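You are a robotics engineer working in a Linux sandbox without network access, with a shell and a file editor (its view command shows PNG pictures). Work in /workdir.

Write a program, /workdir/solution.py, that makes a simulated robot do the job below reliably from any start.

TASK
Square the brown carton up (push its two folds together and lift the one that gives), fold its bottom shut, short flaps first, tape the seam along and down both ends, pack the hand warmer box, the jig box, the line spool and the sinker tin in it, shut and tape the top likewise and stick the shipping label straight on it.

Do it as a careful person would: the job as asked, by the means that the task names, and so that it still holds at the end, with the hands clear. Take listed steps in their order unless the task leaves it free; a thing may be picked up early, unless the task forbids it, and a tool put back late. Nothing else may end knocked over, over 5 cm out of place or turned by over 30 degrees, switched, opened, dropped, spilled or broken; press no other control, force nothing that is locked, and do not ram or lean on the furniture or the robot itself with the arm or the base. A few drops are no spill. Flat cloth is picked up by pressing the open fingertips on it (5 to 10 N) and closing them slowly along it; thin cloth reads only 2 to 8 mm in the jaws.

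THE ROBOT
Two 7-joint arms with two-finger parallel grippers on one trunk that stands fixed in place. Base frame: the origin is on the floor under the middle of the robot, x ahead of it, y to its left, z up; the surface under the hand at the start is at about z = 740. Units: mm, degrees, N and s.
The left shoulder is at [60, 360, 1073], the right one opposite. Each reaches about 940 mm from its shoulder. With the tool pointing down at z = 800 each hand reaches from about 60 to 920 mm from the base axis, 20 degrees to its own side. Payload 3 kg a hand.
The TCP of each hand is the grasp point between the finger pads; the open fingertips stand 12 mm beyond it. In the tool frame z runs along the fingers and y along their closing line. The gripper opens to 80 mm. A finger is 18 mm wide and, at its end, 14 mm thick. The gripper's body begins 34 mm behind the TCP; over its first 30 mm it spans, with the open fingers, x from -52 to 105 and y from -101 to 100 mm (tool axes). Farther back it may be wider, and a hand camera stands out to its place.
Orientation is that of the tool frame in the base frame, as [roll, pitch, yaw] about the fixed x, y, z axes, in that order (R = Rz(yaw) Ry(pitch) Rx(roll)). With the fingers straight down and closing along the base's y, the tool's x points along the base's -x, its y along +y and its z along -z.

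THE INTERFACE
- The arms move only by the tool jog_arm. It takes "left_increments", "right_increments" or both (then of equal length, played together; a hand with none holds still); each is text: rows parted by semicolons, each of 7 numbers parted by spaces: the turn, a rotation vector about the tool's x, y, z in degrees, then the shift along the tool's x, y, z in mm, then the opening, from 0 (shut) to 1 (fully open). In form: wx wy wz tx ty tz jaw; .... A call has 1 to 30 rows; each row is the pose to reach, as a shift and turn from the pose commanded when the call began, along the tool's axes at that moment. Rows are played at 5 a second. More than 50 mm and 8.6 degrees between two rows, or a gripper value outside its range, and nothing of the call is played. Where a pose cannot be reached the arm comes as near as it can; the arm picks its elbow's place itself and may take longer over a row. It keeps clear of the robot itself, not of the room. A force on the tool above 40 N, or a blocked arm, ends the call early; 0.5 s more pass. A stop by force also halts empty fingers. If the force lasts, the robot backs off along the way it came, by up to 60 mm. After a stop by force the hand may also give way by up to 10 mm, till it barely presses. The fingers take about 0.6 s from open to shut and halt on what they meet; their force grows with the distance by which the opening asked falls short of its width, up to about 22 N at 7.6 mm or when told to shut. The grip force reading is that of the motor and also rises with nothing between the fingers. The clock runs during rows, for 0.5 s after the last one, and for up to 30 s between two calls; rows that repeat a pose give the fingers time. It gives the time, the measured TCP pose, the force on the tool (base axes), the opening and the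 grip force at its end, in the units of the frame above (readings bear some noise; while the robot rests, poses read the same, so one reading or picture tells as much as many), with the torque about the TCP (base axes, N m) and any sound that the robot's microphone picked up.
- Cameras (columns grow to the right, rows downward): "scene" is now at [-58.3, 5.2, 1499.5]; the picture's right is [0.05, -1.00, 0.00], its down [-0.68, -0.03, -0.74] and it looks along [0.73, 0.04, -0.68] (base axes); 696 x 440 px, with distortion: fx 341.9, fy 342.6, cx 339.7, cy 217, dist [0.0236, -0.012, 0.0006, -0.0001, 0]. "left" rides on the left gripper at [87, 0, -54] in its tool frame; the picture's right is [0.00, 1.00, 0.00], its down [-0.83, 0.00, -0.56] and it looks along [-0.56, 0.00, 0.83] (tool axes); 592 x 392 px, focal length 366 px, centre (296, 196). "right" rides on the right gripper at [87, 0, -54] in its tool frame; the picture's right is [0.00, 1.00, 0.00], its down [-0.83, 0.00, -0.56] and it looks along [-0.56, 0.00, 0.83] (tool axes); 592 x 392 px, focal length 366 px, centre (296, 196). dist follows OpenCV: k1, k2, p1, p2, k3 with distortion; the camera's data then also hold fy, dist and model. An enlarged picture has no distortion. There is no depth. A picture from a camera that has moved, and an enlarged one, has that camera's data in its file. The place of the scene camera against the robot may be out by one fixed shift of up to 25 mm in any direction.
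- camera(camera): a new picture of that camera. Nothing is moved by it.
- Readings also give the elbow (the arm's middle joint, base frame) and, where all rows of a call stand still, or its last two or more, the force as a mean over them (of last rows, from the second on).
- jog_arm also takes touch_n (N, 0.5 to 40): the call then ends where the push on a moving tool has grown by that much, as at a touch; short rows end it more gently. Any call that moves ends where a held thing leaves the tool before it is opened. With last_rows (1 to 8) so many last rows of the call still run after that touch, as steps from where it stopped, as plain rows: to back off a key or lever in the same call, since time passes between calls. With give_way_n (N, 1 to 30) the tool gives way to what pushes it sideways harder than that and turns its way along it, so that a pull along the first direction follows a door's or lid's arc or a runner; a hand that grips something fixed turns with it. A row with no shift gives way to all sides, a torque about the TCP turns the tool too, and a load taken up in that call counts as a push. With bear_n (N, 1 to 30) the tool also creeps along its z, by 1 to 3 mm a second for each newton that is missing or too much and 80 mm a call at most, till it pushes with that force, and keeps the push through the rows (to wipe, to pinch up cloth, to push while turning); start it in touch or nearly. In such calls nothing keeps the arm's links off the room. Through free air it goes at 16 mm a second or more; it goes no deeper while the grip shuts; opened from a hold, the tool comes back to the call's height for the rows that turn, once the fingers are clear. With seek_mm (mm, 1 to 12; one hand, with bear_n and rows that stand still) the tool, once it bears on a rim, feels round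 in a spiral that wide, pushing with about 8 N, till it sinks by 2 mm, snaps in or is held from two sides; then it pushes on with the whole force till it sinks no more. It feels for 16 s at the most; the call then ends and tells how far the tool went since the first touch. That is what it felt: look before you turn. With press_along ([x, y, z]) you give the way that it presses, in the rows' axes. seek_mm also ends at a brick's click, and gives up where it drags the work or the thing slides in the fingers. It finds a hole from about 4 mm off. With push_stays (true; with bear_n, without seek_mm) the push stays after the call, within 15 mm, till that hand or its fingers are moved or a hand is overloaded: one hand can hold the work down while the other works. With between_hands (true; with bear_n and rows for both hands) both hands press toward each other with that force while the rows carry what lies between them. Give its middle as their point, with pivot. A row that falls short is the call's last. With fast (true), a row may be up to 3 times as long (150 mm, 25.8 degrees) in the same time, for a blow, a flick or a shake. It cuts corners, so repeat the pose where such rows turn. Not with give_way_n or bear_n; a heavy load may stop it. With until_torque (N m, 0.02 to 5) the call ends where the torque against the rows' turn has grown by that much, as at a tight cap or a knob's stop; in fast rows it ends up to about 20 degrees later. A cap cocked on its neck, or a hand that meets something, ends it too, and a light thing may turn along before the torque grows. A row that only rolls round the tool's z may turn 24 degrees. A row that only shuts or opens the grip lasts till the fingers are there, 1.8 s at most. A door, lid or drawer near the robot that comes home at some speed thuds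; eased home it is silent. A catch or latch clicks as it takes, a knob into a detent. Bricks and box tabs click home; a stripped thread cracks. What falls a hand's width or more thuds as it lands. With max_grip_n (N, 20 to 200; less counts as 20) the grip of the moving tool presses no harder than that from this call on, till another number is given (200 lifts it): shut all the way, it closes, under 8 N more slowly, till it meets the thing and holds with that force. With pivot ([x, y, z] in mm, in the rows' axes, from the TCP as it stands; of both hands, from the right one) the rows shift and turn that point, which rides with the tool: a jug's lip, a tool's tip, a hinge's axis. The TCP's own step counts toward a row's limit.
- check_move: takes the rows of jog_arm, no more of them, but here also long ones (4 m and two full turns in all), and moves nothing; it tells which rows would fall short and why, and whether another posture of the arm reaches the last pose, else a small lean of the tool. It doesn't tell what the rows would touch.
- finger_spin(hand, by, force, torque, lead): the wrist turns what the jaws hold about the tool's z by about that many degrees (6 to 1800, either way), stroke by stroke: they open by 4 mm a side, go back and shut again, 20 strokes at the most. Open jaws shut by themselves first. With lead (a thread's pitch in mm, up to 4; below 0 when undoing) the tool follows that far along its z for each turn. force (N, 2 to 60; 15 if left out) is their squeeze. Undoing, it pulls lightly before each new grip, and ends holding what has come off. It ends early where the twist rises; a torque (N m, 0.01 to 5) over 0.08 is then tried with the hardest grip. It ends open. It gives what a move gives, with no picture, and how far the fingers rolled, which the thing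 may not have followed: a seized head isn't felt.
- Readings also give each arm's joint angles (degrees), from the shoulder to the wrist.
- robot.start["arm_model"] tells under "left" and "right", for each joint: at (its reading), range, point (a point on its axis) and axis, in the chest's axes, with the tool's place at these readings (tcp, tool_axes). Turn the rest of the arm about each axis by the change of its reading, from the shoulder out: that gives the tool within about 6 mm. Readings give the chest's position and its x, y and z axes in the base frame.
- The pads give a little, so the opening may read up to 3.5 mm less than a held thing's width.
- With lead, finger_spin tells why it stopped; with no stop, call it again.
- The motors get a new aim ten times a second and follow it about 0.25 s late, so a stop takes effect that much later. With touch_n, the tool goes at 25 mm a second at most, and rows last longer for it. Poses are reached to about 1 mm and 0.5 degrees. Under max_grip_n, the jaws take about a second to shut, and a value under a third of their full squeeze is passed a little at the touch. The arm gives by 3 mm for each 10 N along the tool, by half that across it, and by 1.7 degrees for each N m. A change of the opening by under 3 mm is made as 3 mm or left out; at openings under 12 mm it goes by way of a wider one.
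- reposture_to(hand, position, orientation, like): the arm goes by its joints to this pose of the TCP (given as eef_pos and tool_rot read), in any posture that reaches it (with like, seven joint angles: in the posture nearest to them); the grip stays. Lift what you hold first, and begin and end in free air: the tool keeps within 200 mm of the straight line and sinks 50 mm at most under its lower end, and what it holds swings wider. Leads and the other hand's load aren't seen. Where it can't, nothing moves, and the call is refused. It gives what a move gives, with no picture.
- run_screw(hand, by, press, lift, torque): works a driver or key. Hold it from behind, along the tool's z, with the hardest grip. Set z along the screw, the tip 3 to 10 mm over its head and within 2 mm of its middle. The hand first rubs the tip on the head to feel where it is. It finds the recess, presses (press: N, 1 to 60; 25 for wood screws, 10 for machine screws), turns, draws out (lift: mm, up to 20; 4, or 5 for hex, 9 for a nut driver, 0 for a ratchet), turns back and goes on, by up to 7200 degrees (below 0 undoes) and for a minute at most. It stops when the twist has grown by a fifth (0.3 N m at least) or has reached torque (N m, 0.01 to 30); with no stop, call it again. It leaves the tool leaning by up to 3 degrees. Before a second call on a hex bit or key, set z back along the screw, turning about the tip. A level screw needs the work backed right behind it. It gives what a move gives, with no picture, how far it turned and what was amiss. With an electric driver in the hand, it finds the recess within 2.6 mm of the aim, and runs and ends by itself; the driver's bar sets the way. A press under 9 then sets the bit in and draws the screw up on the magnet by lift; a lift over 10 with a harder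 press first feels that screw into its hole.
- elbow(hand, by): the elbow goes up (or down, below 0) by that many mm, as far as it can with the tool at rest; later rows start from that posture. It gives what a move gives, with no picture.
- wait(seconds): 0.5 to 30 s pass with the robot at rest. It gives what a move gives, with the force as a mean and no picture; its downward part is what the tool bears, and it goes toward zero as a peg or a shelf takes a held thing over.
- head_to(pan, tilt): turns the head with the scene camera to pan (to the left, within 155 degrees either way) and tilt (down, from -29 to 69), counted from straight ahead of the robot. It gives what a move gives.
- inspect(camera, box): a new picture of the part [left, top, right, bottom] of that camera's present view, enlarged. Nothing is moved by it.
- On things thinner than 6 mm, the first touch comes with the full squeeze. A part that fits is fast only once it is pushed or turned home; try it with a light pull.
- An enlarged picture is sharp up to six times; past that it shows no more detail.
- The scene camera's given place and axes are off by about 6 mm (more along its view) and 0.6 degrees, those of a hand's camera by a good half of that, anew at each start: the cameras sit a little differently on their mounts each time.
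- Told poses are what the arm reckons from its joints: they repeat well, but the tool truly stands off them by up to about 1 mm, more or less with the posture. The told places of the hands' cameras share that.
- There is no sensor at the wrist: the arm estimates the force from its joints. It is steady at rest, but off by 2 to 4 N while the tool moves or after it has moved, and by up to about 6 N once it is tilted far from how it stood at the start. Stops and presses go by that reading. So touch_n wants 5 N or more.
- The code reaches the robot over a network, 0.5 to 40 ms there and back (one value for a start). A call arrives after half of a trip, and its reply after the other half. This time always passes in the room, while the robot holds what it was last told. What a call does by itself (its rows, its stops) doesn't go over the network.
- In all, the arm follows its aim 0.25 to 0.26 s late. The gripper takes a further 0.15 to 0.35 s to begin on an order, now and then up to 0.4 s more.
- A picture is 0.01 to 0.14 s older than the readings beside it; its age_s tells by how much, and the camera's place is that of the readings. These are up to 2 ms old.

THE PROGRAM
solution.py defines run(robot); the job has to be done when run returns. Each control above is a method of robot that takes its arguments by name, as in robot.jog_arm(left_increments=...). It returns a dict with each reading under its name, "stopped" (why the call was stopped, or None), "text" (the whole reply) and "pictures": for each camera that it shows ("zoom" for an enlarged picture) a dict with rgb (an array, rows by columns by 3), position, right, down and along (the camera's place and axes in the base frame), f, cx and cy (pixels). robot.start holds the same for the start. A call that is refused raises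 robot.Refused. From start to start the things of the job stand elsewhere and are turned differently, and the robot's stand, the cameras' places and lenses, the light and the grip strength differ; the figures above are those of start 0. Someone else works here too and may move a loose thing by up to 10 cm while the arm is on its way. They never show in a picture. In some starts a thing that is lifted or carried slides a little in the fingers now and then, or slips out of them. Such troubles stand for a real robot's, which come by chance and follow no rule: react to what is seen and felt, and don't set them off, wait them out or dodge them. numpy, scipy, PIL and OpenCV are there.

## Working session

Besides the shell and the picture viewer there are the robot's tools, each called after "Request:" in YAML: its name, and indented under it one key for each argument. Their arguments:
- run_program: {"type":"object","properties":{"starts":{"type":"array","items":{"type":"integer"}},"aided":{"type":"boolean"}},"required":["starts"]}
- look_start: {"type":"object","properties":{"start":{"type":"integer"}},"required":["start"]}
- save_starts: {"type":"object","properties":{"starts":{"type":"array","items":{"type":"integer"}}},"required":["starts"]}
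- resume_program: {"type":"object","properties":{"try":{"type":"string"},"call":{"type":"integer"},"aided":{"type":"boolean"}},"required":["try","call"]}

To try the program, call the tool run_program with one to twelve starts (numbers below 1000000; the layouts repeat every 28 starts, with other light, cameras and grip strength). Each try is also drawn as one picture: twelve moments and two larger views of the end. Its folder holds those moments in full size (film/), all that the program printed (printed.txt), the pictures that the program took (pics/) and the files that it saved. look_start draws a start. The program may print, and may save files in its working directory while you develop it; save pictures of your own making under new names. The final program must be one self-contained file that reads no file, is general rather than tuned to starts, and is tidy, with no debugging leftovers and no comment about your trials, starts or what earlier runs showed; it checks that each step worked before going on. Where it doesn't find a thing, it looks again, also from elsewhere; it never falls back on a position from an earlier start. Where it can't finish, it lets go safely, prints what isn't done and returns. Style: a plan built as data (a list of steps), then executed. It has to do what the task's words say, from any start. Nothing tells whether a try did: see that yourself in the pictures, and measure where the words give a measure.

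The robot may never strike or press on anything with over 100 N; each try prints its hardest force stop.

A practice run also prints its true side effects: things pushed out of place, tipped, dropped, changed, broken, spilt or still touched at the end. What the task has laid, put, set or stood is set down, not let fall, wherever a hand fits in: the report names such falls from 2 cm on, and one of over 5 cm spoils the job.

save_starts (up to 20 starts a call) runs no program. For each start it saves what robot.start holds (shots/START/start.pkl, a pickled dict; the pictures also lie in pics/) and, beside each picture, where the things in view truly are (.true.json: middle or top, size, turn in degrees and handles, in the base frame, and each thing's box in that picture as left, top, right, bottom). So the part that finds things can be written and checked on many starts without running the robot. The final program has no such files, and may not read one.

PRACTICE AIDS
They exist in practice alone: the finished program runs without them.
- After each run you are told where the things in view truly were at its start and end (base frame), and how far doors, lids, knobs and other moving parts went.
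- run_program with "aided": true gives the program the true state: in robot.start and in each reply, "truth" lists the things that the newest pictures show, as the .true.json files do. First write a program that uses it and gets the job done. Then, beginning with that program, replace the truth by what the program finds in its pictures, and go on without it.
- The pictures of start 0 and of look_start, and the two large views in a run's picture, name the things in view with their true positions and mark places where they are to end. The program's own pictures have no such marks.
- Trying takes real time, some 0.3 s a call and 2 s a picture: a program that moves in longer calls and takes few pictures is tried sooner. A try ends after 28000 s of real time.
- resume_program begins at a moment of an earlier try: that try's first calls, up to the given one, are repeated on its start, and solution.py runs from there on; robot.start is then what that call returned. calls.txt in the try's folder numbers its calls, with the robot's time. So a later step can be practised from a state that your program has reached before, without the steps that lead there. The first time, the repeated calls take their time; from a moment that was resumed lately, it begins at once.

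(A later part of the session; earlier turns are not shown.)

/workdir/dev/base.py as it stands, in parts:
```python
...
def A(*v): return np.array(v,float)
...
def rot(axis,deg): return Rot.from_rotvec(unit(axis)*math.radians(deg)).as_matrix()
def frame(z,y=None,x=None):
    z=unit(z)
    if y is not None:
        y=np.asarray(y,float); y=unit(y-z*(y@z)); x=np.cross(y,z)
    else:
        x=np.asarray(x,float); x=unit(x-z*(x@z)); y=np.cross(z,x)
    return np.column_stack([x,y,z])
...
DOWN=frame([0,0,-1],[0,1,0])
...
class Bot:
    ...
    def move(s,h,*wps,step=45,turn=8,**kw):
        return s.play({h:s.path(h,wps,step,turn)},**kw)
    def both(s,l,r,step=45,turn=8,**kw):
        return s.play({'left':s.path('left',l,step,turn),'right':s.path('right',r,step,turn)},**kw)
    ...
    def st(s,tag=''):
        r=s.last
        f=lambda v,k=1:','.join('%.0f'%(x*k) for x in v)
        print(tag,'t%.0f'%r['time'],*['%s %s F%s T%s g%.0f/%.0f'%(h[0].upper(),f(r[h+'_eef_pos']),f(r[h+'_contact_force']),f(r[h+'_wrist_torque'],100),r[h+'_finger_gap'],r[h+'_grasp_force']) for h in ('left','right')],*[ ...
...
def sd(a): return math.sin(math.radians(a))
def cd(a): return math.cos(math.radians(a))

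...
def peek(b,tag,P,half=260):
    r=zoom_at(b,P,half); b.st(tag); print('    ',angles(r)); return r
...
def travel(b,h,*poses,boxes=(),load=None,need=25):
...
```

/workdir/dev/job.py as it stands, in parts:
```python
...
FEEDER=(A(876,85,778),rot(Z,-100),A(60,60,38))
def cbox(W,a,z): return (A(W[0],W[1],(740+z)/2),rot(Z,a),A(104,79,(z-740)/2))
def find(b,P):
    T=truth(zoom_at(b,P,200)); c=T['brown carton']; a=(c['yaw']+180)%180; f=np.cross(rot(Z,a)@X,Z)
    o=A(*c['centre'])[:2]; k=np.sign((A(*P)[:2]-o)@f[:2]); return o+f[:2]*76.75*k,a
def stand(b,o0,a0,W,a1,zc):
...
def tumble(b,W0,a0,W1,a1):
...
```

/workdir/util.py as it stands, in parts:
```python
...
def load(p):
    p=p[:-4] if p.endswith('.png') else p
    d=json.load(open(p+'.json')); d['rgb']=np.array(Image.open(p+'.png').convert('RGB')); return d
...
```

```bash
cd /workdir; cat >> dev/job.py <<'E'
def pick(b,h,c,top,yaw,depth=9,pitch=0):
    R=rot(Z,yaw)@DOWN@rot(Y,pitch); p=A(*c,top-depth)-R@A(0,0,12)
    b.move(h,(None,None,1)); travel(b,h,(p+Z*200,R),(p,R),boxes=[FEEDER]+b.boxes)
    b.move(h,(p+Z*25,),step=40); b.move(h,(p,),step=8); b.move(h,(None,None,0),(None,),(None,)); b.move(h,(p+Z*40,),(p+Z*220,),step=25); b.st('picked')
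def flare_short(b,W,a,z0,top,hold):
    rim=A(*W,z0-6); u=rot(Z,a)@X
    def one(out,th,gap,up):
        R=frame(-Z*cd(12)-out*sd(12),x=out); e=out*sd(th)+Z*cd(th); n=-out*cd(th)+Z*sd(th)
        return rim+out*100+e*52+n*gap+Z*up-R@A(9,0,12),R,0
    at=lambda th,gap=0,up=0:[one(u,th,gap,up),one(-u,th,gap,up)]
    def go(*ps,**kw): b.both([p[0] for p in ps],[p[1] for p in ps],**kw)
    b.both([(None,None,0)],[(None,None,0)])
    for i,h in ((1,'right'),(0,'left')): travel(b,h,at(0,18,70)[i],at(0)[i],at(top)[i],boxes=[FEEDER,cbox(W,a,z0+76)])
    go(at(0,18),step=20); go(*[at(t) for t in np.linspace(-5,top,14)]); peek(b,'flare',rim); b.r.wait(seconds=hold)
    go(*[at(t) for t in np.linspace(top,15,6)],at(15,15,80)); peek(b,'rest',rim)
E
cat > dev/g1.py <<'E'
def run(robot):
    b=Bot(robot)
    W,a=find(b,A(640,-118,866)); print(W,a)
    tumble(b,W,a,(680,-130),90)
    b.both([(A(500,330,1100),)],[(b.cmd['right'][0]+A(-60,-60,80),None,0.5)])
    W=A(640,-90); a=120
    stand(b,A(681,-131,818.5),90,W,a,794); peek(b,'up',A(*W,800))
    b.move('right',(A(600,-400,1050),))
    b.boxes=[cbox(W,a,923)]
    pick(b,'left',(710,272),768,0)
    R=b.cmd['left'][1]
    b.move('left',(A(*W,990),),(A(*W,896),),step=25); b.move('left',(None,None,1),(None,),(None,)); b.st('drop'); b.move('left',(A(*W,1000),),(A(560,150,1050),))
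    flare_short(b,W,a,847,75,10)
E
cat dev/base.py dev/job.py dev/g1.py > solution.py
```

```text
(no output)
```

Request:
resume_program:
  try: "041_start6"
  call: 143
  aided: true

```text
start 6: the program ran to its end; ended at 359 s after 52 calls; force stops 8, the hardest at 56 N; side effects: parcel front bottom is still touched; picture: runs/044_start6/film.png
truly, at the start (base frame, mm): hand warmer box middle [706.0, 147.0, 757.0], turned -56.0 degrees; brown carton inside top [655.0, -125.0, 818.0], turned -90.0 degrees; jig box middle [605.0, 282.0, 753.0], turned 141.0 degrees; line spool middle [577.0, 178.0, 752.0], turned -171.0 degrees; sinker tin middle [710.0, 272.0, 754.0], turned -8.0 degrees; shipping label middle [851.0, 89.0, 815.0], turned -100.0 degrees; brown carton back bottom flap middle [611.0, -275.0, 751.0], turned to 0.0 degrees (shut 90.0, open 0.0); brown carton front bottom flap middle [611.0, -125.0, 742.0], turned to 0.0 degrees (shut 90.0, open 0.0); brown carton left bottom flap middle [615.0, -100.0, 748.0], turned to 0.0 degrees (shut 90.0, open 0.0); brown carton back wall middle [700.0, -275.0, 751.0], turned to 178.0 degrees (shut 90.0, open 0.0); brown carton left wall middle [700.0, -100.0, 748.0], turned to 2.0 degrees (shut 90.0, open 0.0); brown carton back top flap middle [789.0, -275.0, 751.0], turned to 0.0 degrees (shut 90.0, open 0.0); brown carton left top flap middle [785.0, -100.0, 748.0], turned to 0.0 degrees (shut 90.0, open 0.0); brown carton front top flap middle [789.0, -125.0, 742.0], turned to 0.0 degrees (shut 90.0, open 0.0); blue tape gun middle [749.0, -461.0, 769.0], turned 6.0 degrees
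truly, at the end (base frame, mm): brown carton middle [706.0, -94.0, 882.0], turned -91.0 degrees; hand warmer box middle [708.0, 179.0, 757.0], turned -54.0 degrees; brown carton inside top [782.0, -104.0, 927.0], turned -91.0 degrees; jig box middle [605.0, 282.0, 753.0], turned 141.0 degrees; line spool middle [577.0, 178.0, 752.0], turned -171.0 degrees; sinker tin middle [709.0, 257.0, 754.0], turned -6.0 degrees; shipping label middle [851.0, 90.0, 815.0], turned -101.0 degrees; brown carton right bottom flap middle [782.0, -168.0, 916.0], turned to 90.7 degrees (shut 90.0, open 0.0); brown carton front bottom flap middle [743.0, -104.0, 932.0], turned to 90.4 degrees (shut 90.0, open 0.0); brown carton right wall middle [781.0, -196.0, 863.0], turned to 88.6 degrees (shut 90.0, open 0.0); brown carton back bottom flap middle [821.0, -109.0, 932.0], turned to 90.1 degrees (shut 90.0, open 0.0); brown carton right top flap middle [782.0, -179.0, 779.0], turned to 0.6 degrees (shut 90.0, open 0.0); brown carton left bottom flap middle [782.0, -43.0, 940.0], turned to 91.1 degrees (shut 90.0, open 0.0); brown carton front top flap middle [701.0, -76.0, 796.0], turned to -9.2 degrees (shut 90.0, open 0.0); brown carton back wall middle [859.0, -99.0, 883.0], turned to 91.4 degrees (shut 90.0, open 0.0); brown carton left wall middle [784.0, 3.0, 903.0], turned to 88.6 degrees (shut 90.0, open 0.0)
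truly, parts that move: brown carton back bottom flap turns from 90 (shut) to 0 (open) degrees: 0 at the start, 0 to 90.3 on the way, 90.1 at the end; brown carton front bottom flap turns from 90 (shut) to 0 (open) degrees: 0 at the start, 0 to 90.5 on the way, 90.4 at the end; brown carton left bottom flap turns from 90 (shut) to 0 (open) degrees: 0 at the start, 0 to 92.9 on the way, 91.1 at the end; brown carton back wall turns from 90 (shut) to 0 (open) degrees: 178 at the start, 91.3 to 178 on the way, 91.4 at the end; brown carton left wall turns from 90 (shut) to 0 (open) degrees: 2 at the start, 2 to 88.7 on the way, 88.6 at the end; brown carton back top flap turns from 90 (shut) to 0 (open) degrees: 0 at the start, 0 to 1.1 on the way, 0.7 at the end; brown carton left top flap turns from 90 (shut) to 0 (open) degrees: 0 at the start, 0 to 1 on the way, 0.7 at the end; brown carton front top flap turns from 90 (shut) to 0 (open) degrees: 0 at the start, -9.2 to 0.6 on the way, -9.2 at the end
 7.  85.  64. 102. -23.]
squeezed t282 L 570,-30,877 F1,4,-1 T-11,-14,24 g32/0 R 662,-232,878 F2,1,-1 T-16,21,60 g32/0
STOP 13 stopped in row 13 (left hand): the force on the tool passed its limit at 56 N (the reading
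turned t286 L 675,-16,929 F2,4,4 T38,-48,18 g32/1 R 670,-238,913 F2,2,-2 T-6,26,32 g32/0
     bbf=90.2 bw=91.3 c=650,-89,866/-87/90 fbf=90.4 in=727,-85,911/-87 lbf=90.5 lw=88.7 rbf=90.6 rw=88.7
STOP 15 stopped in row 6 (left hand): the force on the tool passed its limit at 47 N (the readings
down t288 L 683,-16,930 F1,4,4 T10,-41,20 g32/0 R 677,-239,896 F2,2,-1 T-16,20,40 g32/0
STOP 16 stopped in row 5 (left hand): the force on the tool passed its limit at 46 N (the readings
STOP 17 stopped in row 3 (left hand): the force on the tool passed its limit at 54 N (the readings
free t291 L 693,-4,934 F0,5,5 T32,-50,33 g32/0 R 685,-264,879 F3,1,-2 T2,34,41 g32/0
     bbf=90.2 bw=91.3 c=661,-80,866/-88/90 fbf=90.5 in=737,-77,911/-88 lbf=92.9 lw=88.7 rbf=91.8 rw=88.7
travel r 28 gap -62/-65 0 [-63. -35. 113. 145. -97.  55.  77.]
STOP 29 stopped in row 5 (right hand): the force on the tool passed its limit at 43 N (the reading
down t311 L 501,332,1098 F0,4,2 T29,-30,38 g32/0 R 716,-50,933 F0,2,4 T-11,-3,-23 g6/0
up t314 L 501,332,1098 F0,4,2 T32,-33,35 g32/0 R 715,-50,1000 F1,2,0 T-1,2,0 g32/0
     bbf=90.2 bw=91.3 c=675,-65,866/-91/90 fbf=90.5 ftf=-5.1 in=752,-66,911/-91 lbf=92.5 lw=88.7 rbf=91.6 rw=88.7
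travel l 55 gap 114/25 0 [ 10.  24.  -2. 100.   1.  56.   7.]
picked t328 L 710,272,991 F-0,0,-2 T-2,5,-12 g0/32 R 600,-400,1050 F0,2,-0 T-17,-7,-6 g32/0
drop t334 L 640,-90,896 F0,2,-1 T-23,1,1 g79/0 R 600,-400,1050 F1,2,-0 T-21,-4,-16 g32/0
travel r 56 gap 40/25 0 [  14.   25.    1.   98.   13.   61. -111.]
travel l 48 gap 26/23 0 [ 35.  21.  -0. 108.   8.  41. -31.]
STOP 47 stopped in row 4 (right hand): the force on the tool passed its limit at 41 N (the reading
STOP 48 stopped in row 5 (right hand): the force on the tool passed its limit at 42 N (the reading
flare t348 L 589,-3,905 F-0,2,1 T-23,15,7 g0/29 R 698,-180,930 F1,2,8 T-28,9,-10 g0/1
     bbf=90.1 bw=91.4 c=695,-83,877/-91/90 fbf=90.4 ftf=-8.1 in=771,-90,922/-91 lbf=92.4 lw=88.6 rbf=91.4 rw=88.6
STOP 51 stopped in row 3 (right hand): the force on the tool passed its limit at 42 N (the reading
rest t359 L 582,13,891 F1,2,1 T-18,6,4 g0/29 R 709,-193,929 F-2,0,9 T-6,-19,4 g0/0
     bbf=90.1 bw=91.4 c=706,-94,882/-91/89 fbf=90.4 ftf=-9.2 in=782,-104,927/-91 lbf=91.1 lw=88.6 rbf=90.7 rw=88.6
```

```bash
cd /workdir; head -4 runs/044_start6/printed.txt; head -14 runs/044_start6/log.txt | cut -c1-170; grep -n -A7 "710,272" runs/044_start6/log.txt | head -8 | cut -c1-250
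```

```text
[ 640.55912266 -118.56404841] 115.0
travel l 32 gap -50/-53 0 [-29.  39.  54. 132. 129.  52. -69.]
travel r 45 gap 31/25 0 [-16.  50.   7.  85.  64. 102. -23.]
squeezed t282 L 570,-30,877 F1,4,-1 T-11,-14,24 g32/0 R 662,-232,878 F2,1,-1 T-16,21,60 g32/0
1 camera {'camera': 'scene'} |  | taken
2 inspect {'camera': 'scene', 'box': [322, 169, 455, 254]} |  | 5.20 times; it has an f, cx and cy of its own
3 jog_arm {'left_increments': 1, 'right_increments': 1} | L 542,-164,1134 F-0,1,-1 T-3,22,-1 g32/0 R 720,-291,1001 F0,2,-0 T-13,15,3 g32/0 | 
4 reposture_to {'hand': 'left', 'position': [459.3597475268266, -98.82504970695663, 917.415697474552], 'orientation': [-161.37412356232866, 9.633203031801914, 64.41407376
5 reposture_to {'hand': 'left', 'position': [461.3523739298005, -93.10882476275182, 912.7683370530355], 'orientation': [-109.67697881107385, 21.629264867698936, 143.92461
6 reposture_to {'hand': 'left', 'position': [551.5147673547938, 7.9658307091161475, 917.3757426485547], 'orientation': [-90.93234363247969, -24.98372552235328, -152.79343
7 reposture_to {'hand': 'right', 'position': [683.6198721249145, -272.17496192364126, 932.8913663423293], 'orientation': [130.3020312105576, 21.791465163381822, -137.1804
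8 reposture_to {'hand': 'right', 'position': [679.0848743972047, -269.96418298918644, 918.2339902258918], 'orientation': [95.08454250117424, -24.510095677056718, -167.105
9 jog_arm {'left_increments': 1, 'right_increments': 1} | L 556,-1,877 F-0,3,-0 T11,-24,41 g32/0 R 674,-262,878 F1,2,-2 T3,33,44 g32/0 | 
10 jog_arm {'left_increments': 3, 'right_increments': 3} | L 564,-19,877 F0,5,-0 T2,-9,25 g32/0 R 667,-242,878 F3,2,-0 T-17,25,56 g32/0 | 
11 jog_arm {'left_increments': 4, 'right_increments': 4} | L 570,-30,877 F1,4,-1 T-11,-14,24 g32/0 R 662,-232,878 F2,1,-1 T-16,21,60 g32/0 | 
12 jog_arm {'left_increments': 2, 'right_increments': 2} | L 569,-31,892 F1,3,-0 T11,-23,22 g32/0 R 662,-232,893 F3,1,-2 T5,30,57 g32/0 | 
13 jog_arm {'left_increments': 15, 'right_increments': 15} | L 675,-16,929 F2,4,4 T38,-48,18 g32/1 R 670,-238,913 F2,2,-2 T-6,26,32 g32/0 | stops so far: 1, the hardest a
14 inspect {'camera': 'scene', 'box': [309, 162, 471, 266]} |  | 4.25 times; it has an f, cx and cy of its own
35:35 reposture_to {'hand': 'left', 'position': [709.9999999999999, 271.9999999999999, 970.9999999999995], 'orientation': [180.0, -3.81666561775622e-14, 180.0], 'like': [9.739634675813656, 24.202001138349225, -2.294966436572124, 100.30600978124981, 1
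36:36 jog_arm {'left_increments': 5} | L 710,272,796 F-0,1,0 T-10,9,-9 g80/0 R 600,-400,1050 F-0,2,-1 T-8,-14,-8 g32/0 | stops so far: 5, the hardest at 56 N
37-37 jog_arm {'left_increments': 4} | L 713,274,784 F-4,7,21 T-126,21,-24 g79/0 R 599,-400,1050 F0,2,-0 T-13,-14,-9 g32/0 | stops so far: 5, the hardest at 56 N
38-38 jog_arm {'left_increments': 3} | L 714,272,780 F3,1,15 T-27,11,-3 g0/32 R 600,-400,1050 F0,3,-1 T-20,-10,-14 g32/0 | stops so far: 5, the hardest at 56 N
39:39 jog_arm {'left_increments': 10} | L 710,272,991 F-0,0,-2 T-2,5,-12 g0/32 R 600,-400,1050 F0,2,-0 T-17,-7,-6 g32/0 | stops so far: 5, the hardest at 56 N
40-40 jog_arm {'left_increments': 19} | L 640,-90,896 F1,2,-1 T-31,10,0 g0/32 R 600,-400,1050 F1,2,-0 T-21,-5,-16 g32/0 | stops so far: 5, the hardest at 56 N
41-41 jog_arm {'left_increments': 3} | L 640,-90,896 F0,2,-1 T-23,1,1 g79/0 R 600,-400,1050 F1,2,-0 T-21,-4,-16 g32/0 | stops so far: 5, the hardest at 56 N
42-42 jog_arm {'left_increments': 9} | L 560,151,1050 F-1,2,-0 T-20,-2,-3 g79/0 R 599,-399,1050 F0,2,-1 T-18,-11,-10 g32/0 | stops so far: 5, the hardest at 56 N
```

View /workdir/runs/044_start6/film.png

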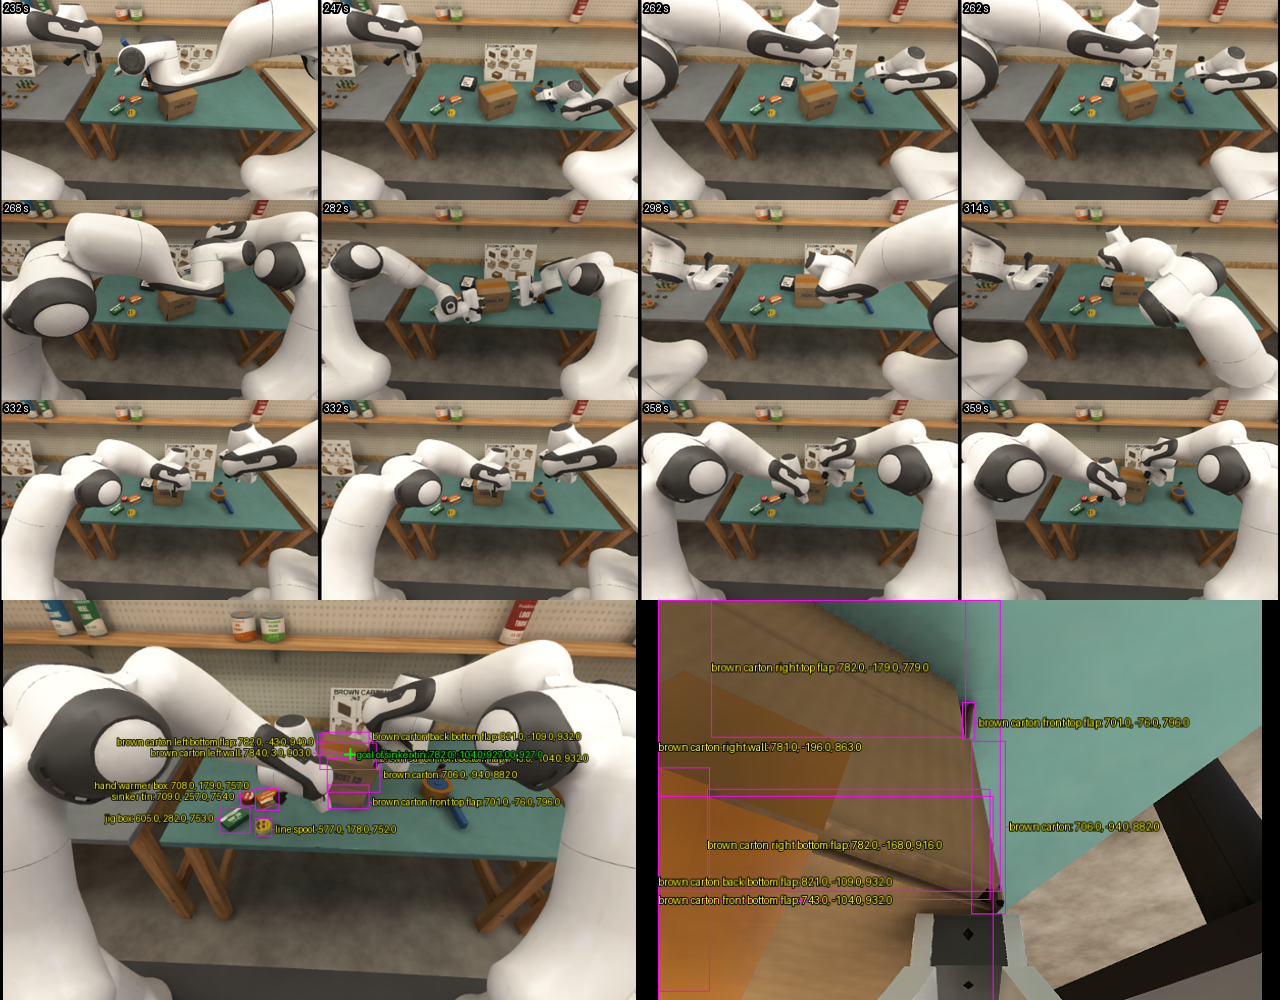

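```bash
cd /workdir; python - <<'E'
import pickle,numpy as np
for s in (0,1,5,9,14,18,23,27):
    d=pickle.load(open(f'shots/{s}/start.pkl','rb')); print(s,d['chest position'],d['head pan, tilt'],np.round(d['left_eef_pos']),np.round(d['right_eef_pos']),np.round(d['pictures']['scene']['position']),d['pictures']['scene']['f'])
print(d['arm_model']['left']['range'],d['arm_model']['right']['range'], d['pictures']['left'].keys(), d['pictures']['scene'].keys())
E
python - <<'E'
import re,glob,numpy as np
print(open('/workdir/runs/044_start6/log.txt').read().count('reposture'))
E
grep -h -o "| [a-zA-Z].*" runs/0[34]*/log.txt | grep -v "^| L" | sed 's/[0-9.-]\+/N/g' | cut -c1-230 | sort | uniq -c | sort -rn | head -20
```

```text
0 [0.0, -0.1, 1072.9] [2.8, 42.7] [ 555.  185. 1028.] [ 562. -278. 1084.] [ -58.    5. 1500.] 341.9
1 [0.1, 0.1, 1072.8] [3.2, 45.7] [564. 223. 993.] [ 584. -303.  996.] [ -62.    6. 1494.] 334.8
5 [-0.0, 0.0, 1072.9] [-11.0, 45.8] [ 424.  570. 1056.] [ 496. -364. 1064.] [ -64.  -20. 1494.] 286.1
9 [0.1, -0.1, 1072.9] [0.4, 44.0] [ 529.  205. 1072.] [ 581. -276. 1000.] [-6.000e+01  1.000e+00  1.497e+03] 360.2
14 [0.0, 0.1, 1072.9] [0.8, 46.5] [ 524.  192. 1013.] [ 629. -252. 1029.] [ -63.    2. 1493.] 287.4
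18 [0.1, 0.1, 1072.9] [-10.5, 49.9] [ 485.  180. 1038.] [ 573. -335. 1067.] [ -69.  -18. 1486.] 289.3
23 [-0.0, 0.0, 1072.9] [-9.7, 45.9] [ 656.  140. 1078.] [ 467. -351. 1037.] [ -63.  -17. 1494.] 367.9
27 [-0.1, -0.1, 1073.1] [2.8, 44.8] [ 522.  205. 1062.] [ 505. -187. 1001.] [ -61.    5. 1496.] 340.1
[[-164.0, 164.0], [-99.0, 99.0], [-164.0, 164.0], [6.0, 174.0], [-164.0, 164.0], [-33.0, 179.0], [-209.0, 119.0]] [[-164.0, 164.0], [-99.0, 99.0], [-164.0, 164.0], [6.0, 174.0], [-164.0, 164.0], [-33.0, 179.0], [-209.0, 119.0]] dict_keys(['position', 'right', 'down', 'along', 'f', 'cx', 'cy', 'age_s', 'rgb']) dict_keys(['position', 'right', 'down', 'along', 'f', 'cx', 'cy', 'fy', 'dist', 'model', 'age_s', 'rgb'])
12
     22 | taken
```

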